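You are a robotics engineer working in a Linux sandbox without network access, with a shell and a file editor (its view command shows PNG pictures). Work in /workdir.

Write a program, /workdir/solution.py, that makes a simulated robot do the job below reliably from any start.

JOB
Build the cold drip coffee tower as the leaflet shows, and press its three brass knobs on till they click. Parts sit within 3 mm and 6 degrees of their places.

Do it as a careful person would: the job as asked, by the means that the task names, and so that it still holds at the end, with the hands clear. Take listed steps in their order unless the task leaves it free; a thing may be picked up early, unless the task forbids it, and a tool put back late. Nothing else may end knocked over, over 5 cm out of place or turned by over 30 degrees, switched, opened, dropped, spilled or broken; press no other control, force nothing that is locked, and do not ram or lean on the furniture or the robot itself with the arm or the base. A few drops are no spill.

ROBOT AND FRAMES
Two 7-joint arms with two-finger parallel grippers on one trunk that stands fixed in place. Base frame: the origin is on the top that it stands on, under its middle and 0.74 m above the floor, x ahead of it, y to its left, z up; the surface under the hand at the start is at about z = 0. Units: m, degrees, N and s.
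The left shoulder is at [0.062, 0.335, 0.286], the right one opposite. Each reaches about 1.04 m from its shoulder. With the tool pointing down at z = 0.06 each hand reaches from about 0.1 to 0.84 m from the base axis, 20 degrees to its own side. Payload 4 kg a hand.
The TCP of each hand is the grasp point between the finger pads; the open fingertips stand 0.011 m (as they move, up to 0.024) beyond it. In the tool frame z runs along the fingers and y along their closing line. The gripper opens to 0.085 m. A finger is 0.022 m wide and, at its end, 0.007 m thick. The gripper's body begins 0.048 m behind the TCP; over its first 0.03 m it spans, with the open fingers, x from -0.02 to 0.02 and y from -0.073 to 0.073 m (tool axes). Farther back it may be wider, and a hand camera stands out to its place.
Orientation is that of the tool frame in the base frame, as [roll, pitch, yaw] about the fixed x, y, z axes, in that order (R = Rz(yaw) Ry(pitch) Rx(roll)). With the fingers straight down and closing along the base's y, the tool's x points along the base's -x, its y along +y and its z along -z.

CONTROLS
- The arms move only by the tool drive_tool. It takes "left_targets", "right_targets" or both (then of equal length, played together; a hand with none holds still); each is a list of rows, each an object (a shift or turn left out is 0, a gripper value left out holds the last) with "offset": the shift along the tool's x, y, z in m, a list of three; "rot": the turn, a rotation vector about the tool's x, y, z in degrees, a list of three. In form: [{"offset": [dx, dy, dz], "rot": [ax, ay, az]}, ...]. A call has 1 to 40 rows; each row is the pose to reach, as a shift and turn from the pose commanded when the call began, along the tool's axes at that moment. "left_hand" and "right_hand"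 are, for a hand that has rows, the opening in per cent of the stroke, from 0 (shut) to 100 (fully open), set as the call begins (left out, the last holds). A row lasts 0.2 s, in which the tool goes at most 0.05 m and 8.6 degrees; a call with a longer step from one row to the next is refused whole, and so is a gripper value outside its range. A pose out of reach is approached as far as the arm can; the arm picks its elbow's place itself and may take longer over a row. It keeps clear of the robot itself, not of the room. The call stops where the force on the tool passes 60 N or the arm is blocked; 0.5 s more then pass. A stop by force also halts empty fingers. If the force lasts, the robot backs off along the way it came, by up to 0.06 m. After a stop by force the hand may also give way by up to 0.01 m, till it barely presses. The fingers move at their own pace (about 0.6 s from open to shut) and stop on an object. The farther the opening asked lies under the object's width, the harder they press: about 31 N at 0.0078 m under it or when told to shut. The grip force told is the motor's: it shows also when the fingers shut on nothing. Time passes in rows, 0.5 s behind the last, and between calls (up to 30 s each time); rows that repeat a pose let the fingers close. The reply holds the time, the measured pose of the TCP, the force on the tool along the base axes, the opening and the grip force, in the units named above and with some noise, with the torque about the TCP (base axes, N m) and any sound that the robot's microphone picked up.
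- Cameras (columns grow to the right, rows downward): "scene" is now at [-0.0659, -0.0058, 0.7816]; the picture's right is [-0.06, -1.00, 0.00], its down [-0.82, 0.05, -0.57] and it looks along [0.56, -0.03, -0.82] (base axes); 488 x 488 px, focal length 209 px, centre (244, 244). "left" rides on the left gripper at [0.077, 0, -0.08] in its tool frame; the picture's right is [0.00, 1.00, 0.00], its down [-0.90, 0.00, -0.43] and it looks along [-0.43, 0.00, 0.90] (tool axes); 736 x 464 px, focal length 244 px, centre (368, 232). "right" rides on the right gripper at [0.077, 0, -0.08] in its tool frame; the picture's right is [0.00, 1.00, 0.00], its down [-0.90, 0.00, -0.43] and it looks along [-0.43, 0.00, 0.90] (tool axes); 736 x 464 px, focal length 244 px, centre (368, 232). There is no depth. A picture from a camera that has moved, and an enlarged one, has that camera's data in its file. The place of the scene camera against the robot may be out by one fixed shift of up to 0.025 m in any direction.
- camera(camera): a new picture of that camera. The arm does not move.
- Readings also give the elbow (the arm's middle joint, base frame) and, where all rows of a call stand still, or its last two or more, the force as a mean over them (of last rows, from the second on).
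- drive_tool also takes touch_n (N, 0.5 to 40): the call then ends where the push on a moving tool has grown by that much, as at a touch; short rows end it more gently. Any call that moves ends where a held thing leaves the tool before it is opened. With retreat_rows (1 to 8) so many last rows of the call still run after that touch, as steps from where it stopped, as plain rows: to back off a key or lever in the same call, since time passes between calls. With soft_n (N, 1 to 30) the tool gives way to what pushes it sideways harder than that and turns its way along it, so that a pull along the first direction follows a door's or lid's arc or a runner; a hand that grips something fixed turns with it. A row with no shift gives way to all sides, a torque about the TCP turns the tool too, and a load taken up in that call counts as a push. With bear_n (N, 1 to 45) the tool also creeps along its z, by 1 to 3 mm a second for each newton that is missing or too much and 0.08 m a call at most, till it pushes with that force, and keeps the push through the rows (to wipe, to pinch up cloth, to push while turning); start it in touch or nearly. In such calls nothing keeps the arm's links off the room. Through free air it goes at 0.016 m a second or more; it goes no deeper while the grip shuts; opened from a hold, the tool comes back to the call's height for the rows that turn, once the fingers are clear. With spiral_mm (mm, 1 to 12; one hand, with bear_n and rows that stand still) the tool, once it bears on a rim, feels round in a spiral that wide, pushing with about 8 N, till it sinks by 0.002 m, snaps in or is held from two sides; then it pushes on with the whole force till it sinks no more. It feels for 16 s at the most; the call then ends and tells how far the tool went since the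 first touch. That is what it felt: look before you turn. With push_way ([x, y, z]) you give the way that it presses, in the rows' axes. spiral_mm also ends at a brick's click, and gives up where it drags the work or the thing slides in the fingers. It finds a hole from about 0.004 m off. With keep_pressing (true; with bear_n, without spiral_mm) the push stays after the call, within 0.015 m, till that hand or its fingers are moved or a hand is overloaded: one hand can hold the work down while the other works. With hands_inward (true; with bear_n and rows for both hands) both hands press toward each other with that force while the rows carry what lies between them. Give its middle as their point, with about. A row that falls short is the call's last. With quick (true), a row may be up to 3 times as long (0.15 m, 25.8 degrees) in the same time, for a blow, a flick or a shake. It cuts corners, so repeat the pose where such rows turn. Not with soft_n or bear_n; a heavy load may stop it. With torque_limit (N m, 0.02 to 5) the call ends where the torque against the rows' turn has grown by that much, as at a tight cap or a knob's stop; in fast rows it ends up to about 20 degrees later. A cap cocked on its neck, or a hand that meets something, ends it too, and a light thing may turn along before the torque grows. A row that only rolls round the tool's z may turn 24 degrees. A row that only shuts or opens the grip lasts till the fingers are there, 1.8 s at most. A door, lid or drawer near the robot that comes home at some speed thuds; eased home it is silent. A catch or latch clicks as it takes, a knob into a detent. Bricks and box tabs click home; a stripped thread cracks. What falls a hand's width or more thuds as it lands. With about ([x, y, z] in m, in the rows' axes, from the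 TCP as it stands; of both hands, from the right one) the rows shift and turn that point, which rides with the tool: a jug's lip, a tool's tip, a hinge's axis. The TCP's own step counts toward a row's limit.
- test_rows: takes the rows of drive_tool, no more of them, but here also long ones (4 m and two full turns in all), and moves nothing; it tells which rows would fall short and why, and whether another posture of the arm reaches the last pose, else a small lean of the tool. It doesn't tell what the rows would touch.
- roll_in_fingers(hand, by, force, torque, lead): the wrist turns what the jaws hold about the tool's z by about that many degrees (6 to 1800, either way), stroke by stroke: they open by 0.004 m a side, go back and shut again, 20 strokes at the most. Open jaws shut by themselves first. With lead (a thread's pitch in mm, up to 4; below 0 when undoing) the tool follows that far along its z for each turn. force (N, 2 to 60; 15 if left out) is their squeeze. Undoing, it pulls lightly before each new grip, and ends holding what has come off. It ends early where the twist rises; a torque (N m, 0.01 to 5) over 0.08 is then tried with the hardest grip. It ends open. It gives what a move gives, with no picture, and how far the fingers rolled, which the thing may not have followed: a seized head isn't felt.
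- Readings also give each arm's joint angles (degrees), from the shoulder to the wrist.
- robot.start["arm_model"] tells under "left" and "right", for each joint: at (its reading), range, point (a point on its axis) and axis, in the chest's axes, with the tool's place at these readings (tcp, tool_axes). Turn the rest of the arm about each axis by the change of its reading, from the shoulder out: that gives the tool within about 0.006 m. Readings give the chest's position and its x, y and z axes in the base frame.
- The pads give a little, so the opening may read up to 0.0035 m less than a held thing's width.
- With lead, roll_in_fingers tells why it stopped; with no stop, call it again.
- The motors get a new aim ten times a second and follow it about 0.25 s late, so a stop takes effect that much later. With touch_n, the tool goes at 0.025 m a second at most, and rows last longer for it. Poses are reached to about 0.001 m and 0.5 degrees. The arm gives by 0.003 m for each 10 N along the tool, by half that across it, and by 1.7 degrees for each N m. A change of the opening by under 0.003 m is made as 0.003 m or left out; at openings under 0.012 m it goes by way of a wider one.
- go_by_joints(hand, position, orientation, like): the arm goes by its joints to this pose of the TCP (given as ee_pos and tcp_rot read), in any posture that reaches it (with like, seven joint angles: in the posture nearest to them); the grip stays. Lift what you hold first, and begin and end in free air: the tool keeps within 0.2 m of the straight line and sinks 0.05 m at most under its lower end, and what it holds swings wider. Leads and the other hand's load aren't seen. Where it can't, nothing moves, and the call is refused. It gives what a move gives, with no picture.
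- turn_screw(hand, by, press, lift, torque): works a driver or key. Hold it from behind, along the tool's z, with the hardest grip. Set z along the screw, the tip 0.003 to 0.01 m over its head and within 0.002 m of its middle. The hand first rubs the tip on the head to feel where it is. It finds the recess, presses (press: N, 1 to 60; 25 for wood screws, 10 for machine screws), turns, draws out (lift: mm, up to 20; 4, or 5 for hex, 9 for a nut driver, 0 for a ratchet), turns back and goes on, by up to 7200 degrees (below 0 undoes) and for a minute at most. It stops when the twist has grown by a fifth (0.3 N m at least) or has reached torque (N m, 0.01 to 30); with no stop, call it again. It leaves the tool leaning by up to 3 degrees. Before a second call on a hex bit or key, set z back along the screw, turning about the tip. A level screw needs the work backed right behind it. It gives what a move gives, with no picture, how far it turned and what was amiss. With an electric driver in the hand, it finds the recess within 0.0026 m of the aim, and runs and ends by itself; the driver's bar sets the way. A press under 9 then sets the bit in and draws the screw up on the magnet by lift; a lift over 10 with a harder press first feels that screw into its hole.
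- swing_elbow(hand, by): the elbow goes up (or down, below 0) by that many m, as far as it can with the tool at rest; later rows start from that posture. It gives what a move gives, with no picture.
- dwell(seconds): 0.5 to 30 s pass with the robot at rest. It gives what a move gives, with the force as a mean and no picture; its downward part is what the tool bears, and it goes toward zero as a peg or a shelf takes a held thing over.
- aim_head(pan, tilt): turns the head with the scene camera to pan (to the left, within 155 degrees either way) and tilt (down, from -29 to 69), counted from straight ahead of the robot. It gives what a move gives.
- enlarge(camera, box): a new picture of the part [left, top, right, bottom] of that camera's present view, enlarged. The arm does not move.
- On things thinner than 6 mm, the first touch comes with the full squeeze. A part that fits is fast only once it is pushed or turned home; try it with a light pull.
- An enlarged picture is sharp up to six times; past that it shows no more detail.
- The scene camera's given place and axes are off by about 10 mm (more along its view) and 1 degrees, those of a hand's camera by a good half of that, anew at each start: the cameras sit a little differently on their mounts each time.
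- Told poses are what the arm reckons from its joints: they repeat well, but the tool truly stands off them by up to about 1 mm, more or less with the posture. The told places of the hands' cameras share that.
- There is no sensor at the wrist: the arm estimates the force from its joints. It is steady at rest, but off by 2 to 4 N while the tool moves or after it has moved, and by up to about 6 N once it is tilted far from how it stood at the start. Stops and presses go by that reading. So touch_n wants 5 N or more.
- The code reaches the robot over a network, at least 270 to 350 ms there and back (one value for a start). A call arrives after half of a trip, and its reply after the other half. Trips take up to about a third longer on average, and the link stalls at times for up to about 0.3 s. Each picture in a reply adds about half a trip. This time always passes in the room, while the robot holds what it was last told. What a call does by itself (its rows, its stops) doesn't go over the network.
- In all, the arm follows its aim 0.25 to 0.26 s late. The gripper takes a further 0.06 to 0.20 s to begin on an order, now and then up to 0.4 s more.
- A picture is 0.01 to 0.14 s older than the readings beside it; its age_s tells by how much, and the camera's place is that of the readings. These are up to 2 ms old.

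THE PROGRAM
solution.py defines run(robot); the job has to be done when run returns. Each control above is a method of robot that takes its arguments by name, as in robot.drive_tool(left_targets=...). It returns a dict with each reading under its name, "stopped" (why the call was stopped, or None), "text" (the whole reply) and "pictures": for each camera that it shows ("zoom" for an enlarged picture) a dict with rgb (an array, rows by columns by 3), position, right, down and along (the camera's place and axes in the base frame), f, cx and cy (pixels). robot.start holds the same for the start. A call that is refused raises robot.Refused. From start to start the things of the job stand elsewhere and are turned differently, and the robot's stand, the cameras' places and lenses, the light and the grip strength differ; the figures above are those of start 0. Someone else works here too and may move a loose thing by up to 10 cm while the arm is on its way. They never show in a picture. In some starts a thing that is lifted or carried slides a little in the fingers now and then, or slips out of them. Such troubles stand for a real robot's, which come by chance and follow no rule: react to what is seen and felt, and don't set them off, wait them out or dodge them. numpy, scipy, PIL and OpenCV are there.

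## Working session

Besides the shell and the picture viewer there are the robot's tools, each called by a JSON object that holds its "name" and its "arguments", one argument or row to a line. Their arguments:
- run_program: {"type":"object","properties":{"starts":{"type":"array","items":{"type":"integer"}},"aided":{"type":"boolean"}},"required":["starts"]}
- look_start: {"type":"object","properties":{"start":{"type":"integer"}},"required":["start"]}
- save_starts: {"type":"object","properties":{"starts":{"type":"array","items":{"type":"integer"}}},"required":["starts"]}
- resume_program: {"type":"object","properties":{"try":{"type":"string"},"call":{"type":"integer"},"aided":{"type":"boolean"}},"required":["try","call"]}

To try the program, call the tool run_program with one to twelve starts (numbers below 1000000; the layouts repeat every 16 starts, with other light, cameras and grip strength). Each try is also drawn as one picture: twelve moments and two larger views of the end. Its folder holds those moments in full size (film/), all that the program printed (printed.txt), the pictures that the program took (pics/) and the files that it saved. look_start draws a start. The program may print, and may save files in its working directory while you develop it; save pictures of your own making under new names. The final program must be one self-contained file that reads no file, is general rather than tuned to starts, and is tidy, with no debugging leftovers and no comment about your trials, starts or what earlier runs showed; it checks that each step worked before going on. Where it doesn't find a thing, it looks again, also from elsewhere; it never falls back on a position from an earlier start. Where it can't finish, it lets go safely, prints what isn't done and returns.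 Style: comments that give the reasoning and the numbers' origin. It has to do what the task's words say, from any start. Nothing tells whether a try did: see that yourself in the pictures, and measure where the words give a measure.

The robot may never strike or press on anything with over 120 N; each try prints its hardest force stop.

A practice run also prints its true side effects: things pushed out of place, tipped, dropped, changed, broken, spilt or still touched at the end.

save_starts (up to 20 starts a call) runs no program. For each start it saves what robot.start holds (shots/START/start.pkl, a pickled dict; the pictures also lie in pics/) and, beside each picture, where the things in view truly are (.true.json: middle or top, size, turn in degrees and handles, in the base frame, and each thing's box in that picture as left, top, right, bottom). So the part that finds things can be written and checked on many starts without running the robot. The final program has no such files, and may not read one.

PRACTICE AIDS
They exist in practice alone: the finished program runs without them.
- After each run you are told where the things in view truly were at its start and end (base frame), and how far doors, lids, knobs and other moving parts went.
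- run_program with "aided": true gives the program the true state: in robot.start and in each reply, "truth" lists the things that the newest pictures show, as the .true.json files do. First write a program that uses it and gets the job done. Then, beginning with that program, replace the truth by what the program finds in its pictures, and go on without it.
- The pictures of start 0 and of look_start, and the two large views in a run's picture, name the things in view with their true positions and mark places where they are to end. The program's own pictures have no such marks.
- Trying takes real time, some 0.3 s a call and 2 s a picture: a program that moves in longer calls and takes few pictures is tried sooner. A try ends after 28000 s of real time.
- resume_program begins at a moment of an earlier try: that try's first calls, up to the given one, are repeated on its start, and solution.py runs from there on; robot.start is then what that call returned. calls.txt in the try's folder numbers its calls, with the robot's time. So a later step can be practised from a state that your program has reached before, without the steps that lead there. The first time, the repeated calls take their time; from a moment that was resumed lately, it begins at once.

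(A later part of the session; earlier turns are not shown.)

```bash
cd /workdir && ls -la . src dev runs && cat build.sh && wc -l src/*
```

```text
.:
total 124
drwxr-xr-x  8 agent agent  4096 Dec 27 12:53 .
drwxr-xr-x 22 root  root   4096 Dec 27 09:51 ..
-rwxr-xr-x  1 agent agent   347 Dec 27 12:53 build.sh
drwxr-xr-x  2 agent agent  4096 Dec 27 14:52 dev
drwxr-xr-x  2 agent agent  4096 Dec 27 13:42 pics
drwxr-xr-x 40 agent agent  4096 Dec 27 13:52 runs
drwxr-xr-x 18 agent agent  4096 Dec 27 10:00 shots
-rw-r--r--  1 agent agent 78488 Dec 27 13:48 solution.py
drwxr-xr-x  2 agent agent  4096 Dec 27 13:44 src
drwxr-xr-x  3 agent agent  4096 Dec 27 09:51 start0
-rw-r--r--  1 agent agent   702 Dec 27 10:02 tab.py

dev:
total 444
drwxr-xr-x 2 agent agent  4096 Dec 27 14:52 .
drwxr-xr-x 8 agent agent  4096 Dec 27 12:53 ..
-rw-r--r-- 1 agent agent   602 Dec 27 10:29 H.pkl
-rw-r--r-- 1 agent agent 73670 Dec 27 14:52 all.py
-rw-r--r-- 1 agent agent  6166 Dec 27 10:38 base.py
-rw-r--r-- 1 agent agent  1806 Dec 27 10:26 cal0.py
-rw-r--r-- 1 agent agent  1513 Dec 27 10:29 cal1.py
-rw-r--r-- 1 agent agent  5339 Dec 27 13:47 debug.py
-rw-r--r-- 1 agent agent  4363 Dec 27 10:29 dims.py
-rw-r--r-- 1 agent agent  1320 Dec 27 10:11 e1.py
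-rw-r--r-- 1 agent agent  2038 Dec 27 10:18 e2.py
-rw-r--r-- 1 agent agent  1139 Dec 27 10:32 e3.py
-rw-r--r-- 1 agent agent  1930 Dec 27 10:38 e4.py
-rw-r--r-- 1 agent agent  8613 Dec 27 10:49 e5.py
-rw-r--r-- 1 agent agent  9913 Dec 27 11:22 e6.py
-rw-r--r-- 1 agent agent   203 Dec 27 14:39 ed.py
-rw-r--r-- 1 agent agent  3690 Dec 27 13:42 lib.py
-rw-r--r-- 1 agent agent  1082 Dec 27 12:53 mk_states.py
-rw-r--r-- 1 agent agent   336 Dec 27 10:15 mont.py
-rw-r--r-- 1 agent agent   530 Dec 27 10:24 pk.py
-rw-r--r-- 1 agent agent   388 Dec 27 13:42 sf.py
-rwxr-xr-x 1 agent agent   391 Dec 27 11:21 sl.sh
-rw-r--r-- 1 agent agent  1572 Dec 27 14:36 st.py
-rw-r--r-- 1 agent agent 12883 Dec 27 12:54 state_1.pkl
-rw-r--r-- 1 agent agent 13987 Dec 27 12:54 state_10.pkl
-rw-r--r-- 1 agent agent 14107 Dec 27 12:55 state_11.pkl
-rw-r--r-- 1 agent agent 13651 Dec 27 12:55 state_15.pkl
-rw-r--r-- 1 agent agent 13363 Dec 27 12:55 state_16.pkl
-rw-r--r-- 1 agent agent 14227 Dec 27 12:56 state_22.pkl
-rw-r--r-- 1 agent agent 13243 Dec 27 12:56 state_3.pkl
-rw-r--r-- 1 agent agent 13387 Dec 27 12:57 state_30.pkl
-rw-r--r-- 1 agent agent 13291 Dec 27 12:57 state_4.pkl
-rw-r--r-- 1 agent agent 13579 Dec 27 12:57 state_5.pkl
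-rw-r--r-- 1 agent agent 13771 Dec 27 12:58 state_7.pkl
-rw-r--r-- 1 agent agent 12187 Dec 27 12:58 state_8.pkl
-rw-r--r-- 1 agent agent   534 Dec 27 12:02 t1.py
-rw-r--r-- 1 agent agent   880 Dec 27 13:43 t10.py
-rw-r--r-- 1 agent agent   746 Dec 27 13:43 t11.py
-rw-r--r-- 1 agent agent   331 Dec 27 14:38 t12.py
-rw-r--r-- 1 agent agent  1595 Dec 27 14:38 t13.py
-rw-r--r-- 1 agent agent  2176 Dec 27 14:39 t14.py
-rw-r--r-- 1 agent agent   604 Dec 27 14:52 t15.py
-rw-r--r-- 1 agent agent  1136 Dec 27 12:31 t2.py
-rw-r--r-- 1 agent agent   584 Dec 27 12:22 t3.py
-rw-r--r-- 1 agent agent  2752 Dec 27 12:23 t4.py
-rw-r--r-- 1 agent agent  1652 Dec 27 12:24 t5.py
-rw-r--r-- 1 agent agent   607 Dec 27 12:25 t6.py
-rw-r--r-- 1 agent agent   557 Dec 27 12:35 t7.py
-rw-r--r-- 1 agent agent  2033 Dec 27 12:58 t8.py
-rw-r--r-- 1 agent agent   941 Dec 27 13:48 t9.py
-rw-r--r-- 1 agent agent  4120 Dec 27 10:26 v0.py

runs:
total 160
drwxr-xr-x 40 agent agent 4096 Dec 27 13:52 .
drwxr-xr-x  8 agent agent 4096 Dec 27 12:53 ..
drwxr-xr-x  3 agent agent 4096 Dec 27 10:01 002_start1
drwxr-xr-x  4 agent agent 4096 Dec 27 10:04 003_start0
drwxr-xr-x  4 agent agent 4096 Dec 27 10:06 004_start0
drwxr-xr-x  4 agent agent 4096 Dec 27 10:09 005_start0
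drwxr-xr-x  4 agent agent 4096 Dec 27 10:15 006_start0
drwxr-xr-x  4 agent agent 4096 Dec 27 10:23 007_start0
drwxr-xr-x  4 agent agent 4096 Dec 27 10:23 007_start14
drwxr-xr-x  4 agent agent 4096 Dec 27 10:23 007_start2
drwxr-xr-x  4 agent agent 4096 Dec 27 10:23 007_start6
drwxr-xr-x  4 agent agent 4096 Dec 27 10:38 008_start1
drwxr-xr-x  4 agent agent 4096 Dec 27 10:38 008_start10
drwxr-xr-x  4 agent agent 4096 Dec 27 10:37 008_start11
drwxr-xr-x  4 agent agent 4096 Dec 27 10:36 008_start15
drwxr-xr-x  4 agent agent 4096 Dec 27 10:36 008_start16
drwxr-xr-x  4 agent agent 4096 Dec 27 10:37 008_start22
drwxr-xr-x  4 agent agent 4096 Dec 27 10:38 008_start3
drwxr-xr-x  4 agent agent 4096 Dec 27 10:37 008_start30
drwxr-xr-x  4 agent agent 4096 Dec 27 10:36 008_start4
drwxr-xr-x  4 agent agent 4096 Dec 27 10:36 008_start5
drwxr-xr-x  4 agent agent 4096 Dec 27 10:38 008_start7
drwxr-xr-x  4 agent agent 4096 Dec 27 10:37 008_start8
drwxr-xr-x  4 agent agent 4096 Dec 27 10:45 009_start16
drwxr-xr-x  4 agent agent 4096 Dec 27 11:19 010_start17
drwxr-xr-x  4 agent agent 4096 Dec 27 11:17 010_start18
drwxr-xr-x  4 agent agent 4096 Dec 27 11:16 010_start20
drwxr-xr-x  4 agent agent 4096 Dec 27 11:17 010_start24
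drwxr-xr-x  4 agent agent 4096 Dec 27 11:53 011_start18
drwxr-xr-x  4 agent agent 4096 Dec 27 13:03 012_start33
drwxr-xr-x  4 agent agent 4096 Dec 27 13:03 012_start34
drwxr-xr-x  5 agent agent 4096 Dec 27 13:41 013_start33
drwxr-xr-x  5 agent agent 4096 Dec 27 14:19 014_start34
drwxr-xr-x  5 agent agent 4096 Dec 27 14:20 014_start35
drwxr-xr-x  5 agent agent 4096 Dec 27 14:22 014_start36
drwxr-xr-x  5 agent agent 4096 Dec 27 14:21 014_start37
drwxr-xr-x  5 agent agent 4096 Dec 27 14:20 014_start38
drwxr-xr-x  5 agent agent 4096 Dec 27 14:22 014_start39
drwxr-xr-x  5 agent agent 4096 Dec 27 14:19 014_start40
drwxr-xr-x  5 agent agent 4096 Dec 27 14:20 014_start41

src:
total 104
drwxr-xr-x 2 agent agent  4096 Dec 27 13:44 .
drwxr-xr-x 8 agent agent  4096 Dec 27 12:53 ..
-rw-r--r-- 1 agent agent  2827 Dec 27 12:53 10_geometry.py
-rw-r--r-- 1 agent agent 12903 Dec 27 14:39 20_kit.py
-rw-r--r-- 1 agent agent  2663 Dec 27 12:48 30_hand.py
-rw-r--r-- 1 agent agent 12996 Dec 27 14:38 40_vision.py
-rw-r--r-- 1 agent agent  5715 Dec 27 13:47 45_search.py
-rw-r--r-- 1 agent agent  9516 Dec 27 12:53 50_planning.py
-rw-r--r-- 1 agent agent  5078 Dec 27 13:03 60_arm.py
-rw-r--r-- 1 agent agent  8867 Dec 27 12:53 70_table.py
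-rw-r--r-- 1 agent agent 13105 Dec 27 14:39 80_job.py
#!/bin/bash
# build.sh            -> final solution.py ; build.sh dbg [extra files] -> with logging
cd /workdir; cat src/[0-9]*.py > solution.py
if [ "$1" = dbg ]; then shift; cat dev/debug.py "$@" >> solution.py; fi
python -c "import ast;ast.parse(open('solution.py').read())"; wc -l solution.py; awk 'length>100{print FILENAME": "FNR}' src/*.py
  109 src/10_geometry.py
  258 src/20_kit.py
   55 src/30_hand.py
  250 src/40_vision.py
  112 src/45_search.py
  194 src/50_planning.py
  108 src/60_arm.py
  180 src/70_table.py
  276 src/80_job.py
 1542 total
```

```bash
cd /workdir && cat src/10_* src/20_* src/30_*
```

```text
"""Builds the cold drip coffee tower with the right arm and the camera on its hand.

Every part is known by its shape and colour alone. It is found by laying its edges over the
pictures, looked at again just before the grip, measured in the hand above its place, lowered
till it touches, and checked in a picture once it is let go. A part that has been moved or has
slipped out of the fingers is searched for and taken again.

Lengths are in metres and angles in degrees unless a comment says otherwise.
"""
import re
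from collections import namedtuple
from contextlib import suppress
from functools import cached_property, lru_cache
from itertools import product

import cv2
import numpy as np
from scipy.spatial import cKDTree
from scipy.spatial.transform import Rotation

MM = 0.001
EAST, NORTH, UP = np.eye(3)


# ------------------------------------------------------------------------------------ geometry

def norm(v):
    return np.linalg.norm(v, axis=-1)


def unit(v):
    return v / (norm(v)[..., None] + 1e-12)


def turn(vector):
    """The rotation matrix of a rotation vector in degrees."""
    return Rotation.from_rotvec(vector, degrees=True).as_matrix()


def turn_vector(matrix):
    return Rotation.from_matrix(matrix).as_rotvec(degrees=True)


def angle(a, b):
    return np.degrees(np.arccos(np.clip((unit(a) * unit(b)).sum(-1), -1, 1)))


def swing(a, b):
    """The shortest rotation that takes direction a to direction b."""
    axis = np.cross(a, b)
    if norm(axis) < 1e-9:
        axis = np.cross(a, np.eye(3)[np.argmin(np.abs(a))])
    return turn(unit(axis) * angle(a, b))


def bearing(v):
    return np.degrees(np.arctan2(v[1], v[0]))


def towards(degrees):
    """The level direction of a bearing."""
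    return turn(UP * degrees)[:, 0]


def level(v):
    return v * [1, 1, 0]


def wrap(degrees):
    return (degrees + 180) % 360 - 180


def spaced(low, high, step):
    return np.linspace(low, high, int(np.ceil((high - low) / step - 1e-6)) + 1)


def grid(*axes):
    return np.stack(np.meshgrid(*axes, indexing='ij'), -1).reshape(-1, len(axes))


class Pose:
    """A place p and the axes R (as columns) of one frame in another."""

    def __init__(self, p, R=np.eye(3)):
        self.p = np.array(p, float)
        self.R = R

    def __matmul__(self, other):
        return Pose(self.out(other.p), self.R @ other.R)

    @property
    def axis(self):
        return self.R[:, 2]

    def inverse(self):
        return Pose(-self.p @ self.R, self.R.T)

    def out(self, points):
        return points @ self.R.T + self.p

    def into(self, points):
        return (points - self.p) @ self.R

    def shifted(self, shift):
        return Pose(self.p + shift, self.R)

    def turned(self, rotation, pivot):
        return Pose(pivot + rotation @ (self.p - pivot), rotation @ self.R)


# ------------------------------------------------------------------------------------- the kit

MAT = 8 * MM  # top of the mat that the kit is laid out on; the table is z = 0

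# Colours against the white of the mat, as ranges of green/red, blue/red and brightness. The
# ranges span each material's look from shadow to highlight.
BRASS = (0.60, 0.92), (0.00, 0.42), (0.20, 1.60)
WOOD = (0.62, 0.84), (0.30, 0.60), (0.40, 1.30)
AMBER = (0.35, 0.85), (0.00, 0.75), (0.20, 1.00)
BROWN = (0.55, 0.85), (0.35, 0.75), (0.12, 0.65)
BLUE = (1.08, 2.50), (1.15, 4.00), (0.25, 1.30)
GREEN = (1.15, 1.80), (1.05, 1.60), (0.12, 0.60)
RED = (0.10, 0.62), (0.10, 0.65), (0.15, 1.30)
BLACK = (0.70, 1.40), (0.70, 1.60), (0.00, 0.35)
STEEL = (0.82, 1.15), (0.65, 1.20), (0.15, 1.60)
CLEAR = (0.92, 1.40), (0.65, 1.40), (0.20, 1.20)
WHITE = (0.95, 1.06), (0.90, 1.12), (0.70, 1.30)


def circle(x, y, r, z, step):
    count = max(16, int(2 * np.pi * r / step))
    a = (np.arange(count) + 0.5) * 2 * np.pi / count
    cos, sin, zero = np.cos(a), np.sin(a), np.zeros(count)
    return np.c_[x + r * cos, y + r * sin, z + zero], np.c_[-sin, cos, zero]


def segment(a, b, step):
    a, b = np.array(a), np.array(b)
    count = max(3, int(norm(b - a) / step))
    share = (np.arange(count)[:, None] + 0.5) / count
    return a + share * (b - a), np.tile(unit(b - a), (count, 1))


def joined(curves):
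    return tuple(np.vstack([np.zeros((0, 3))] + [curve[i] for curve in curves]) for i in (0, 1))


def between_heights(points, rays, z0, z1):
    """The stretch of each ray (0 at the point, 1 at the eye) that lies between two heights."""
    rise = rays[:, 2:] + 1e-12
    a, b = (z0 - points[:, 2:]) / rise, (z1 - points[:, 2:]) / rise
    return np.maximum(np.minimum(a, b), 0), np.minimum(np.maximum(a, b), 1)


class Shape:
    """A round part, in its own frame: origin at the foot, z up its axis. Sizes are in mm.

    drums are (radius, bottom, top); rings are further edges, as (radius, height). A glass also
    shows the rings in inner, and the far half of those in floor. key is the drum that has the
    part's colour. grips are where the fingers can hold it: (width, bottom, top, best height).
    fallen lists the tilts at which the part comes to rest after a fall. Edges under the height
    sunk are left out, as the part may stand that deep in a holder.
    """
    round = True
    grip_y = 0
    STEP = 4 * MM  # spacing of the points along an edge
    SKIN = 0.3 * MM  # so deep a ray must cut into the bulk to count as blocked

    def __init__(self, name, colour, drums, rings=(), inner=(), floor=(), key=0, grips=(),
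                 fallen=(90,), sunk=-1):
        self.name, self.colour, self.glass = name, colour, bool(inner)
        self.grips = np.array(grips) * MM
        self.fallen, self.sunk = fallen, sunk * MM
        self.drums = np.array([(0, 0, *drum) for drum in drums]) * MM
        rings = list(rings) + [(r, z) for r, *ends in drums for z in ends]
        self.rims, self.inner, self.floor = (
            joined([circle(0, 0, r * MM, z * MM, self.STEP) for r, z in some])
            for some in (rings, inner, floor))
        self.height = max(z for _, z in rings) * MM
        self.radius = self.drums[:, 2].max()
        self.middle = UP * self.height / 2
        # Points well inside the key drum show its colour from whichever side it is seen.
        r, z0, z1 = self.drums[key, 2:]
        self.patch = circle(0, 0, 0.55 * r, 0, 1)[0][::2]
        self.patch[:, 2] = z0 + (z1 - z0) * np.tile([0.25, 0.6, 0.4, 0.75], 2)

    def edges(self, eye):
        """Points on the edges that can be seen from the eye, and the edges' directions."""
        curves = [self.rims]
        for x, y, r, z0, z1 in self.drums:
            away = np.hypot(eye[0] - x, eye[1] - y)
            if z1 - z0 > 6 * MM and away > 2 * r:
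                for side in (-1, 1):
                    a = np.arctan2(eye[1] - y, eye[0] - x) + side * np.arccos(r / away)
                    u, v = x + r * np.cos(a), y + r * np.sin(a)
                    curves.append(segment([u, v, z0], [u, v, z1], self.STEP))
        points, directions = joined(curves)
        seen = ~self.hides(points, eye) & (points[:, 2] > self.sunk)
        far = self.floor[0] @ level(eye) < 0
        return joined([(points[seen], directions[seen]), self.inner,
                       (self.floor[0][far], self.floor[1][far])])

    def hides(self, points, eye):
        """Which of the points the part's bulk hides from the eye (all in the part's frame)."""
        rays = eye - points
        x, y, r, z0, z1 = self.drums.T
        first, last = between_heights(points, rays, z0 + self.SKIN, z1 - self.SKIN)
        u, v, du, dv = points[:, :1] - x, points[:, 1:2] - y, rays[:, :1], rays[:, 1:2]
        nearest = np.clip(-(u * du + v * dv) / (du * du + dv * dv + 1e-12), first, last)
        inside = np.hypot(u + nearest * du, v + nearest * dv) < r - self.SKIN
        return (inside & (last > first)).any(1)

    @cached_property
    def skin(self):
        """Points 1.5 mm apart on the surface, for the map of heights. A glass is open above."""
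        step, curves = 1.5 * MM, [self.rims]
        for x, y, r, z0, z1 in self.drums:
            curves += [circle(x, y, r, z, step) for z in spaced(z0, z1, step)]
            for z in [z0] if self.glass else [z0, z1]:
                curves += [circle(x, y, inner, z, step) for inner in spaced(0, r, step)]
        return joined(curves)[0]


class Plate(Shape):
    """A slab with round corners, sizes in mm. Its origin lies under the tower's axis, x runs
    along its long side and y towards the third post. holes are (x, y, radius), pins are drums
    (x, y, radius, bottom, top) and rings are (x, y, radius, height)."""
    round = glass = False
    grip_y = 39.5 * MM  # a shelf is held by the bridge between its big hole and its back edge
    sunk = -MM
    inner = floor = joined([])

    def __init__(self, name, colour, size, holes=(), pins=(), rings=(), grips=()):
        self.name, self.colour = name, colour
        self.grips = np.array(grips) * MM
        self.half, self.front, self.back, self.corner, self.thick = np.array(size) * MM
        self.holes = np.reshape(holes, (-1, 3)) * MM
        self.drums = np.reshape(pins, (-1, 5)) * MM
        curves = [circle(*np.array(ring) * MM, self.STEP) for ring in rings]
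        curves += [circle(x, y, r, z, self.STEP) for x, y, r, _, z in self.drums]
        # A hole has a 1 mm chamfer at its top.
        curves += [circle(x, y, r + wider, z, self.STEP) for x, y, r in self.holes
                   for wider, z in ((0, 0), (0, self.thick - MM), (MM, self.thick))]
        self.rims = joined(curves + self.outline(0) + self.outline(self.thick))
        self.height = max([self.thick, *self.drums[:, 4]])
        self.middle = np.array([0, (self.front + self.back) / 2, self.height / 2])
        self.radius = (self.back - self.front) / 2
        self.patch = grid(np.array([-0.7, -0.5, 0.5, 0.7]) * self.half,
                          [0.6 * self.front, 0.6 * self.back], [self.thick])

    def outline(self, z):
        w, y0, y1, c = self.half, self.front, self.back, self.corner
        points, directions = circle(0, 0, c, z, self.STEP)
        points[:, 0] += np.sign(points[:, 0]) * (w - c)
        points[:, 1] += np.where(points[:, 1] > 0, y1 - c, y0 + c)
        return ([(points, directions)]
                + [segment([c - w, y, z], [w - c, y, z], self.STEP) for y in (y0, y1)]
                + [segment([x, y0 + c, z], [x, y1 - c, z], self.STEP) for x in (-w, w)])

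    def covers(self, x, y, inset):
        c = self.corner
        out_x = np.maximum(np.abs(x) - self.half + c, 0)
        out_y = np.maximum(np.maximum(y - self.back, self.front - y) + c, 0)
        solid = np.hypot(out_x, out_y) < c - inset
        for u, v, r in self.holes:
            solid &= np.hypot(x - u, y - v) > r + inset
        return solid

    def hides(self, points, eye):
        rays = eye - points
        first, last = between_heights(points, rays, self.SKIN, self.thick - MM)
        along = first + (last - first) * np.array([0, 0.15, 0.5, 1])
        solid = self.covers(points[:, :1] + along * rays[:, :1],
                            points[:, 1:2] + along * rays[:, 1:2], self.SKIN)
        return (solid & (last > first)).any(1) | Shape.hides(self, points, eye)

    @cached_property
    def skin(self):
        step = 1.5 * MM
        points = grid(spaced(-self.half, self.half, step), spaced(self.front, self.back, step),
                      [0, self.thick])
        pins = [circle(x, y, inner, z, step)[0] for x, y, r, _, z in self.drums
                for inner in spaced(0, r, step)]
        return np.vstack([points[self.covers(points[:, 0], points[:, 1], 0)], *pins])


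# The kit's sizes in mm, measured in close pictures.
PINS = (0, 46), (48, -4), (-48, -4)
BASE = Plate('base', GREEN, (75, -50, 74, 10, 20), pins=[(x, y, 3.7, 20, 34) for x, y in PINS],
             rings=[(0, 0, 30, 20)])
SHELF = Plate('shelf', WOOD, (62, -36, 60, 8, 10), [(0, 0, 22)] + [(x, y, 4.5) for x, y in PINS],
              grips=[(41, 0, 10, 5)])
SHELF_HOLE = Shape('hole', WOOD, [(56, 9, 10)], inner=[(22, 9), (23, 10)], sunk=11)
BEAKER = Shape('beaker', CLEAR, [(28, 0, 84)], inner=[(25.5, 84), (28, 25), (28, 45), (28, 65)],
               grips=[(56, 0, 84, 60)], fallen=(90, 180))
LONG_POST = Shape('long post', STEEL, [(8, 0, 100), (4, 100, 123.5)], [(2.7, 125)],
                  grips=[(16, 0, 100, 78)])
SHORT_POST = Shape('short post', BLACK, [(8, 0, 84), (4, 84, 104.5)], [(2.7, 106)],
                   grips=[(16, 0, 84, 66)])
CUP = Shape('cup', AMBER, [(20, 0, 16), (27, 16, 62)], inner=[(24.5, 62)],
            floor=[(18.5, 19), (24.5, 19)], key=1, grips=[(54, 16, 62, 45)], fallen=(90, 180))
SIEVE = Shape('sieve', BLACK, [(22.5, 0, 2.5), (3, 2.5, 43), (7, 43, 57)], [(6, 58)], key=2,
              grips=[(14, 43, 57, 54.5)], fallen=(106,))
KNOB = Shape('knob', BRASS, [(9, 0, 16)], [(6, 19)], grips=[(18, 0, 16, 13.5)], fallen=(90, 180))
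BOWL = Shape('bowl', BLUE, [(20, 0, 16), (29, 16, 76)], inner=[(26.5, 76), (7.5, 20)],
             floor=[(18, 19), (26.5, 19)], key=1, grips=[(58, 16, 76, 56)], fallen=(90, 180))
NEEDLE = Shape('needle', RED, [(3, 0, 56), (7, 56, 69)], [(6, 70)], key=1,
               grips=[(14, 56, 69, 67)], fallen=(86,), sunk=21)
LID = Shape('lid', BROWN, [(25.5, 0, 7), (29, 7, 11), (8, 11, 26.5)], [(6.5, 28)], key=1,
            grips=[(16, 11, 26.5, 24), (58, 7, 11, 9)], fallen=(143, 180))

# What parts are laid out on, with its shift along the part's x. These holders stay on the mat,
# in the hand's way, when their part is gone.
PEG = Shape('peg', STEEL, [(4, 0, 15)])
BLOCK = Shape('block', WOOD, [(16, 0, 23)])
RAIL = Plate('rail', STEEL, (5, -25, 49, 1, 14))
HOLDERS = {LONG_POST: [(PEG, 0)], SHORT_POST: [(PEG, 0)],
           NEEDLE: [(BLOCK, 0)], SHELF: [(RAIL, -44 * MM), (RAIL, 44 * MM)]}

# The leaflet's steps. place is the part's foot, in mm from the base's foot under the recess; on
# is what it lines up with, and entry is how many mm it travels over or into what takes it.
Step = namedtuple('Step', 'shape place on entry')
STEPS = [Step(BEAKER, (0, 0, 15), BASE, 6),
         *[Step(LONG_POST, (*pin, 20), BASE, 15) for pin in PINS],
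         Step(SHELF, (0, 0, 120), BASE, 25),
         Step(CUP, (0, 0, 114), SHELF, 16),
         Step(SIEVE, (0, 0, 133), CUP, 43),
         *[Step(SHORT_POST, (*pin, 130), SHELF, 15) for pin in PINS],
         Step(SHELF, (0, 0, 214), SHELF, 22),
         *[Step(KNOB, (*pin, 224), SHELF, 12) for pin in PINS],
         Step(BOWL, (0, 0, 208), SHELF, 16),
         Step(NEEDLE, (0, 0, 212), BOWL, 16),
         Step(LID, (0, 0, 277), BOWL, 7)]


class Thing:
    """One part of the kit, and where it is believed to be."""

    def __init__(self, shape, pose):
        self.shape, self.pose = shape, pose
        self.failed = []  # the tool axes of grips that did not work

    @property
    def middle(self):
        return self.pose.out(self.shape.middle)

    @property
    def tilt(self):
        return angle(self.pose.axis, UP)

    @property
    def skin(self):
        return self.pose.out(self.shape.skin)

    def hides(self, points, eye):
        """Edges are too faint through a glass's wall to count, but not through its mouth."""
        shape, points, eye = self.shape, self.pose.into(points), self.pose.into(eye)
        hidden = shape.hides(points, eye)
        if shape.glass:
            ends = between_heights(points, eye - points, 0, shape.height)
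            first, last = (norm(level(points + end * (eye - points))) for end in ends)
            hidden &= (first > shape.radius) | (last > shape.radius - 2.5 * MM)
        return hidden

    def contains(self, points):
        points = self.pose.into(points)
        return self.shape.hides(points, points + UP * 0.1 * MM)

# ------------------------------------------------------------------------------------ the hand

STROKE = 0.085
PAD = 11 * MM  # half the width of a finger

# The rest of the hand in mm of the tool frame, from pictures of it, with 3 mm added all round.
HAND_BOXES = [((-23, -45, -107), (23, 45, -47)),  # palm
              ((60, -16, -121), (102, 16, -75)),  # camera
              ((34, -16, -131), (71, 16, -102)),  # its strut
              ((-59, -19, -125), (-31, 19, -82)),  # plug
              ((34, -49, -173), (82, 49, -140))]  # the wrist's own camera
HAND_DRUMS = [(41, -260, -101), (53, -360, -257)]  # flange and wrist, as (radius, from, to)


def tip_reach(opening):
    """How far the fingertips stand beyond the TCP: they swing on 57 mm links, from the stated
    11 mm when open to 24 mm when nearly shut."""
    return np.sqrt(0.057 ** 2 - (opening / 2 - 0.005) ** 2) - 0.032


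def finger_boxes(opening):
    """Pads, their backs, and the links of both fingers, as boxes (low corner, high corner) in
    the tool frame. Sizes from the gripper's data and from pictures of the hand."""
    y, tip = opening / 2, tip_reach(opening)
    one = [(PAD, y, y + 0.007, tip - 0.038, tip),
           (0.007, y, y + 0.013, tip - 0.038, tip - 0.014),
           (0.014, y, y + 0.020, tip - 0.060, tip - 0.036),
           (0.014, y, min(y + 0.038, 0.073), -0.090, tip - 0.043),
           (0.020, min(y, 0.020), max(y + 0.012, 0.030), -0.090, tip - 0.058)]
    return np.array([[[-x, min(s * y0, s * y1), z0], [x, max(s * y0, s * y1), z1]]
                     for x, y0, y1, z0, z1 in one for s in (-1, 1)])


def boxes_hide(boxes, points, eye):
    rays = (eye - points)[:, None] + 1e-12
    a, b = (boxes[:, 0] - points[:, None]) / rays, (boxes[:, 1] - points[:, None]) / rays
    first, last = np.minimum(a, b).max(2), np.maximum(a, b).min(2)
    return (np.minimum(last, 1) > np.maximum(first, 0.005)).any(1)



@lru_cache(maxsize=None)
def hand_points(opening, width):
    """Points on the hand's surface in the tool frame, while it shuts from opening to width."""
    def faces(low, high, step):
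        points = grid(*[spaced(a, b, step) for a, b in zip(low, high)])
        return points[(np.isclose(points, low) | np.isclose(points, high)).any(1)]

    longer = UP * (tip_reach(width) - tip_reach(opening))
    points = [faces(low, high + longer, 3 * MM) for low, high in finger_boxes(opening)]
    points += [faces(low, high, 6 * MM) for low, high in np.array(HAND_BOXES) * MM]
    points += [circle(0, 0, r, z, 6 * MM)[0] for r, z0, z1 in np.array(HAND_DRUMS) * MM
               for z in spaced(z0, z1, 6 * MM)]
    return np.vstack(points)
```

```bash
cd /workdir && cat src/40_* src/45_*
```

```text
# -------------------------------------------------------------------------------------- seeing

SURE = 0.5  # support from which a fit is believed; wrong fits stay under about 0.4


class Camera:
    """What is learnt about the hand camera: how it sits off its told place, and its white."""

    def __init__(self):
        self.set_error(np.zeros(6))
        self.white = np.full(3, 170.0)

    def balance(self, views):
        """Takes white from the mat, the largest bright and plain area in the pictures."""
        pixels = np.vstack([view.smooth[::4, ::4].reshape(-1, 3) for view in views])
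        pixels = pixels[pixels.min(1) > 0.7 * pixels.max(1)]
        self.white = np.median(pixels[pixels.sum(1) >= np.median(pixels.sum(1))], 0)

    def set_error(self, error):
        """error is a shift (m) and a turn (radians) in the camera's own axes."""
        self.error, self.offset = error, Pose(error[:3], turn(np.degrees(error[3:])))


class View:
    """One picture, with the pose of the camera and of the fingers that stand in it."""

    def __init__(self, picture, camera, tool, opening):
        self.camera, self.tool, self.fingers = camera, tool, finger_boxes(opening)
        u, _, vt = np.linalg.svd(np.array([picture[k] for k in ('right', 'down', 'along')]).T)
        self.told = Pose(picture['position'], u @ vt)
        self.f = picture['f']
        self.centre = np.array([picture['cx'], picture['cy']]) - 0.5  # a pixel's middle is whole
        self.rgb = np.ascontiguousarray(picture['rgb'])
        self.size = np.array(self.rgb.shape[1::-1])
        self.smooth = cv2.GaussianBlur(self.rgb.astype(np.float32), (0, 0), 0.8)
        self.dx, self.dy = (cv2.Sobel(self.smooth, -1, *d, scale=1 / 8) for d in ((1, 0), (0, 1)))
        # Most of a picture is plain, so its median slope is its grain; an edge must top that.
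        self.grain = 0.8 + 2.0 * np.median(norm(self.dx[::4, ::4]))

    @property
    def pose(self):
        return self.told @ self.camera.offset

    @cached_property
    def field(self):
        """Per pixel, the way that nearby edges run, as cos and sin of the doubled angle. It is
        1 long by any clear edge, faint or strong, and near 0 in plain or tangled places."""
        xx, yy, xy = (cv2.GaussianBlur((a * b).sum(2), (0, 0), 2.0) for a, b in
                      ((self.dx, self.dx), (self.dy, self.dy), (self.dx, self.dy)))
        return np.dstack([xx - yy, 2 * xy]) / (xx + yy + 0.5 * self.grain ** 2)[..., None]

    def pixels(self, local):
        return self.f * local[..., :2] / np.maximum(local[..., 2:], 1e-3) + self.centre

    def project(self, points):
        return self.pixels(self.pose.into(points))

    def shows(self, pixels, border=3):
        return ((pixels > border) & (pixels < self.size - 1 - border)).all(-1)

    @staticmethod
    def sample(image, pixels):
        pixels = np.clip(pixels, -9999, 9999).astype(np.float32)
        return cv2.remap(image, pixels, None, cv2.INTER_LINEAR, borderMode=cv2.BORDER_REPLICATE)

    def blocked(self, points, others):
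        eye = self.pose.p
        hidden = boxes_hide(self.fingers, self.tool.into(points), self.tool.into(eye))
        for other in others:
            hidden |= other.hides(points, eye)
        return hidden

    def edges(self, thing, others=()):
        """The thing's edge points that this picture would show, their pixels, and the
        directions across the edges."""
        points, directions = thing.shape.edges(thing.pose.into(self.pose.p))
        points, directions = thing.pose.out(points), directions @ thing.pose.R.T
        pixels = self.project(points)
        along = self.project(points + directions * MM) - pixels
        # An edge seen end-on crowds its points into a few pixels and tells nothing.
        keep = self.shows(pixels) & (norm(along) > 0.25 * MM * self.f / norm(points - self.pose.p))
        keep[keep] = ~self.blocked(points[keep], others)
        return points[keep], pixels[keep], unit(along[keep]) @ np.array([[0, 1], [-1, 0]])

    def likeness(self, pixels, colour):
        """1 where the pixels lie in a colour's ranges, falling to 0 a fifth outside them."""
        r, g, b = np.moveaxis(self.sample(self.smooth, pixels) / self.camera.white + 0.01, -1, 0)
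        seen = np.log(np.stack([g / r, b / r, np.maximum(r, b)], -1) + 0.01)
        low, high = np.log(np.array(colour) + 0.01).T
        outside = np.maximum(np.maximum(low - seen, seen - high), 0)
        return np.maximum(1 - outside @ [8, 5, 2.5], 0)

    def nearest_edges(self, pixels, across, spread):
        """How far across each predicted edge the likeliest real one lies, and how clear it is."""
        steps = np.arange(-np.ceil(2.5 * spread) - 1, np.ceil(2.5 * spread) + 1.1, 0.5)
        places = pixels[:, None] + steps[:, None] * across[:, None]
        dx, dy = self.sample(self.dx, places), self.sample(self.dy, places)
        nx, ny = across[:, 0, None, None], across[:, 1, None, None]
        slope = norm(dx * nx + dy * ny)
        # A slope along the predicted edge means that another edge crosses it here.
        strength = np.maximum(slope - 1.5 * norm(dy * nx - dx * ny), 0)[:, 1:-1]
        before, here, after = slope[:, :-2], slope[:, 1:-1], slope[:, 2:]
        clear = ((here >= before) & (here > after)) * strength / (strength + self.grain)
        merit = clear * np.sqrt(here / (here + 6 * self.grain))
        best = np.argmax(merit * np.exp(-0.5 * (steps[1:-1] / spread) ** 2), 1)
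        at = np.arange(len(best)), best
        bend = np.minimum(before[at] - 2 * here[at] + after[at], -1e-6)
        shift = np.clip(0.25 * (before[at] - after[at]) / bend, -0.25, 0.25)
        return steps[best + 1] + shift, clear[at]


def scan(thing, views, shifts, others=()):
    """For each shift of the thing, how well the pictures' edges and colour agree with it."""
    patch = thing.pose.out(thing.shape.patch)
    colour, patches, seeing = np.zeros(len(shifts)), np.zeros(len(shifts)), []
    for view in views:
        if view.shows(view.project(thing.middle), -60):
            seeing.append(view)
            pixels = view.project(patch + shifts[:, None])
            shown = view.shows(pixels) & ~view.blocked(patch, others)
            colour += (view.likeness(pixels, thing.shape.colour) * shown).sum(1)
            patches += shown.sum(1)
    colour /= np.maximum(patches, 4)
    scores, worth = np.zeros(len(shifts)), np.flatnonzero(colour > 0.3)
    if len(worth):
        total, count = 0, 0
        for view in seeing:
            points, _, across = view.edges(thing, others)
            if len(points):
                every = slice(None, None, len(points) // 70 + 1)
                nx, ny = across[every].T
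                pixels = view.pixels(view.pose.into(points[every])
                                     + (shifts[worth] @ view.pose.R)[:, None])
                field, shown = view.sample(view.field, pixels), view.shows(pixels)
                agree = field[..., 0] * (nx * nx - ny * ny) + field[..., 1] * 2 * nx * ny
                total, count = total + (agree * shown).sum(1), count + shown.sum(1)
        # The added count keeps a few lucky points at a picture's border from scoring high.
        scores[worth] = total / (count + 15) * (0.5 + 0.5 * colour[worth])
    return scores


def refine(thing, views, slack, others=(), frame=np.eye(3), reach=3 * MM, calibrate=False):
    """Moves the thing till its edges lie on the pictures' (reweighted least squares).

    slack is how far its present pose may be out: three shifts (m) and three turns (degrees)
    along the axes of frame. With calibrate, the camera's place on its mount is fitted too.
    """
    camera = views[0].camera
    axes = np.kron(np.eye(2), frame)
    sigma = np.r_[slack[:3], np.radians(slack[3:])]
    stiffness = np.zeros((12, 12))
    stiffness[:6, :6] = axes @ np.diag(sigma ** -2) @ axes.T
    # The stated errors of a hand camera's place: some 6 mm and 0.6 degrees.
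    stiffness[6:, 6:] = np.diag(np.repeat([0.006, 0.011], 3) ** -2.0)
    moved, free = np.r_[np.zeros(6), camera.error], 12 if calibrate else 6
    for share in (1, 0.7, 0.5, 0.35, 0.25, 0.15, 0, 0):
        rows, gaps, weights, spreads = [], [], [], []
        for view in views:
            points, pixels, across = view.edges(thing, others)
            if len(points) < 8:
                continue
            local = view.pose.into(points)
            spread = max(share * reach * view.f / local[:, 2].mean(), 1.5)
            gap, clear = view.nearest_edges(pixels, across, spread)
            # How many pixels an edge moves across itself as its point moves in the room.
            pull = np.c_[across, -(across * local[:, :2]).sum(1) / local[:, 2]]
            pull *= view.f / local[:, 2:]
            world = pull @ view.pose.R.T
            rows.append(np.c_[world, np.cross(points - thing.middle, world),
                              -pull, -np.cross(local, pull)][:, :free])
            gaps.append(gap)
            weights.append(clear ** 2)
            spreads.append(np.full(len(gap), 0.5 * spread))
        if not rows:
            return
        rows, gaps, weights, spreads = map(np.concatenate, (rows, gaps, weights, spreads))
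        step, hold = np.zeros(free), stiffness[:free, :free]
        for _ in range(4):
            # Errors along one edge go together, so a point counts as good to 1.5 pixels only.
            weight = weights / (1 + ((gaps - rows @ step) / spreads) ** 2) / 1.5 ** 2
            step = np.linalg.solve(rows.T @ (rows * weight[:, None]) + hold,
                                   rows.T @ (gaps * weight) - hold @ moved[:free])
        moved[:free] += step
        thing.pose = thing.pose.turned(turn(np.degrees(step[3:6])), thing.middle).shifted(step[:3])
        if calibrate:
            camera.set_error(moved[6:].copy())


def support(thing, views, others=()):
    """The share of the thing's edges that the pictures bear out."""
    found, count = 0, 0
    for view in views:
        points, pixels, across = view.edges(thing, others)
        if len(points) >= 8:
            # An edge counts within 1.3 pixels, or 0.5 mm in a close picture.
            near = max(1.3, 0.5 * MM * view.f / norm(thing.middle - view.pose.p))
            gap, clear = view.nearest_edges(pixels, across, 0.6 * near)
            found += (np.minimum(clear / 0.5, 1) * (np.abs(gap) < near)).sum()
            count += len(points)
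    return found / (count + 5)


def right_colour(thing, views, others):
    """1 if the thing has its colour in most pictures, falling to 0.4 if in none. It is for
    telling new finds apart only: close by, a glossy part mirrors what stands next to it."""
    patch, colours = thing.pose.out(thing.shape.patch), []
    for view in views:
        pixels = view.project(patch)
        shown = view.shows(pixels) & ~view.blocked(patch, others)
        colours += list(view.likeness(pixels[None], thing.shape.colour)[0, shown])
    return min(1, 0.4 + np.mean(colours)) if colours else 1


def fit(thing, views, slack, others, frame=np.eye(3), starts=None):
    """Refines a thing from one or more first poses, the likeliest first, and returns its
    support. The thing is moved only if that is sure."""
    best = 0
    for pose in starts or [thing.pose]:
        trial = Thing(thing.shape, pose)
        refine(trial, views, slack, others, frame)
        merit = support(trial, views, others)
        # One picture tells depth poorly, so a less likely pose has to be clearly better.
        if merit > (best + 0.06 if best > SURE else best):
            best = merit
            if best > SURE:
                thing.pose = trial.pose
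    return best


def raised_points(a, b):
    """Points of whatever stands on the table, from two pictures taken a small step apart."""
    images = []
    for view in a, b:
        # Dividing by the surroundings takes out the change of exposure between the pictures.
        grey = view.smooth.mean(2) + 10
        images.append(np.uint8(np.clip(128 * grey / cv2.GaussianBlur(grey, (0, 0), 12), 0, 255)))
    here = cv2.goodFeaturesToTrack(images[0], 2500, 0.02, 3)
    if here is None:
        return np.zeros((0, 3))
    there = cv2.calcOpticalFlowPyrLK(*images, here, None, winSize=(11, 11))[0]
    back = cv2.calcOpticalFlowPyrLK(*images[::-1], there, None, winSize=(11, 11))[0]
    matrices = [np.array([[v.f, 0, v.centre[0]], [0, v.f, v.centre[1]], [0, 0, 1]])
                @ np.c_[v.pose.R.T, v.pose.inverse().p] for v in (a, b)]
    points = cv2.triangulatePoints(*matrices, here[:, 0].T, there[:, 0].T)
    points = (points[:3] / (points[3] + 1e-12)).T
    good = (norm(back - here)[:, 0] < 0.3) & (norm(b.project(points) - there[:, 0]) < 0.4)
    points = points[good & (points[:, 2] > 0.025) & (points[:, 2] < a.tool.p[2] - 0.04)]
    # A wrong match lands by itself, while a real surface gives its points neighbours.
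    return points[cKDTree(points).query_ball_point(points, 0.02, return_length=True) > 4]

# ----------------------------------------------------------------------------------- searching

TILE = 0.064  # within such a square a part looks much the same from a camera 0.3 m away
IN_TILE = grid(*[np.arange(-TILE / 2 + 2 * MM, TILE / 2, 4 * MM)] * 2, [0])


def tiles(centre, reach):
    """The middles of the tiles that cover a disc on the table."""
    side = np.arange(-np.ceil(reach / TILE), np.ceil(reach / TILE) + 1) * TILE
    spots = grid(side, side, [0])
    return level(centre) + spots[norm(spots) <= reach]


def resting(shape, tilt, heading, floor):
    """The pose of a part that rests on a floor, its axis leaning by tilt towards heading."""
    R = turn(UP * heading) @ turn(NORTH * tilt)
    lowest = (shape.rims[0] @ R[2]).min()
    return Pose(UP * (floor - lowest) - level(R @ UP) * shape.height / 2, R)


def overlap(a, b):
    """Whether two things claim the same room, so that one of them must be a false find."""
    if not (a.shape.round or b.shape.round):
        return norm(a.middle - b.middle) < a.shape.radius + b.shape.radius - 0.02
    return any(one.contains(other.pose.out(np.vstack([other.shape.patch, other.shape.middle]))
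                            ).any() for one, other in ((a, b), (b, a)))


def colour_near(shape, views, pose):
    """A quick test for a tile: whether most pictures show the part's colour anywhere in it."""
    reach = TILE / 2 + shape.height / 2
    side = spaced(-reach, reach, 4 * MM)
    points = pose.out(shape.patch).mean(0) + grid(side, side, [0])
    votes = [(view.likeness(pixels[None], shape.colour) > 0.7).sum() >= 3 for view in views
             for pixels in [view.project(points)] if view.shows(pixels).mean() > 0.3]
    return 2 * sum(votes) >= len(votes) > 0


def leads(shape, views, spots, stances, others, shifts=IN_TILE, count=12):
    """The likeliest places of a part, from sliding each stance about each spot."""
    found = []
    for spot in spots:
        if colour_near(shape, views, stances[0].shifted(level(spot))):
            for stance in stances:
                pose = stance.shifted(level(spot))
                scores = scan(Thing(shape, pose), views, shifts)
                for _ in range(3):
                    best = np.argmax(scores)
                    found.append((scores[best], Thing(shape, pose.shifted(shifts[best]))))
                    scores[norm(shifts - shifts[best]) < 14 * MM] = 0
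    chosen = []
    for score, thing in sorted(found, key=lambda lead: -lead[0]):
        if score < 0.08 or len(chosen) == count:
            break
        # One place gets a second and third try only in a clearly different stance.
        near = [t for t in chosen if norm(thing.middle - t.middle) < 12 * MM]
        new = all(norm(turn_vector(thing.pose.R @ t.pose.R.T)) > 20 for t in near)
        if new and len(near) < 3 and not any(overlap(thing, other) for other in others):
            chosen.append(thing)
    return chosen


def guesses(shape, views, spots, others, fallen):
    """Lists of leads for a part, the likeliest way of resting first."""
    headings = range(0, 360, 5)
    if shape is BASE:
        yield leads(BASE, views, spots, [resting(BASE, 0, h, MAT) for h in headings], others)
    elif shape is SHELF:
        # The big hole is found first, as it looks the same however the shelf is turned.
        for floor in (MAT + RAIL.thick, MAT - 2 * MM):
            holes = leads(SHELF_HOLE, views, spots, [Pose(UP * floor)], [], count=8)
            near = grid(*[spaced(-4 * MM, 4 * MM, 2 * MM)] * 2, [0])
            yield leads(SHELF, views, [hole.pose.p for hole in holes],
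                        [resting(SHELF, 0, h, floor) for h in headings], others, near)
    else:
        upright = leads(shape, views, spots, [Pose(UP * MAT), Pose(UP * 2 * MM)], others)
        places = [thing.middle for thing in upright[:8]]
        yield upright
        # Across the mat's edge a part leans by up to 22 degrees.
        yield leads(shape, views, places,
                    [resting(shape, tilt, heading, 0) for tilt, step in ((9, 45), (18, 24))
                     for heading in range(0, 360, step)], others)
        if fallen:
            step = int(np.clip(0.6 / shape.height, 5, 15))  # its ends move 5 mm a step
            stances = [resting(shape, tilt, heading, 0) for tilt in (0, *shape.fallen)
                       for heading in range(0, 360, step if tilt % 180 else 360)]
            floors = [(MAT, spots), (0, spots)]
            floors += [(plate.pose.p[2] + plate.shape.thick,
                        spots[norm(level(spots - plate.middle)) < plate.shape.half + TILE / 2])
                       for plate in others if not plate.shape.round]
            for floor, near in floors:
                yield leads(shape, views, near, [s.shifted(UP * floor) for s in stances], others)


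def search(shape, views, spots, others, wanted=1, fallen=False):
    """Up to wanted parts of a shape that the pictures show within half a tile of the spots and
    apart from the other things, best first, each as (support, thing)."""
    found = []
    for things in guesses(shape, views, spots, others, fallen):
        for thing in things:
            refine(thing, views, [0.01, 0.01, 0.004, 8, 8, 8], others, reach=4 * MM)
            found.append((support(thing, views, others) * right_colour(thing, views, others), thing))
        apart = []
        for merit, thing in sorted(found, key=lambda pair: -pair[0]):
            if not any(overlap(thing, other) for other in [*others, *(t for _, t in apart)]):
                apart.append((merit, thing))
        found = apart[:wanted]
        if len(found) == wanted and found[-1][0] > SURE + 0.1:
            break
    return found
```

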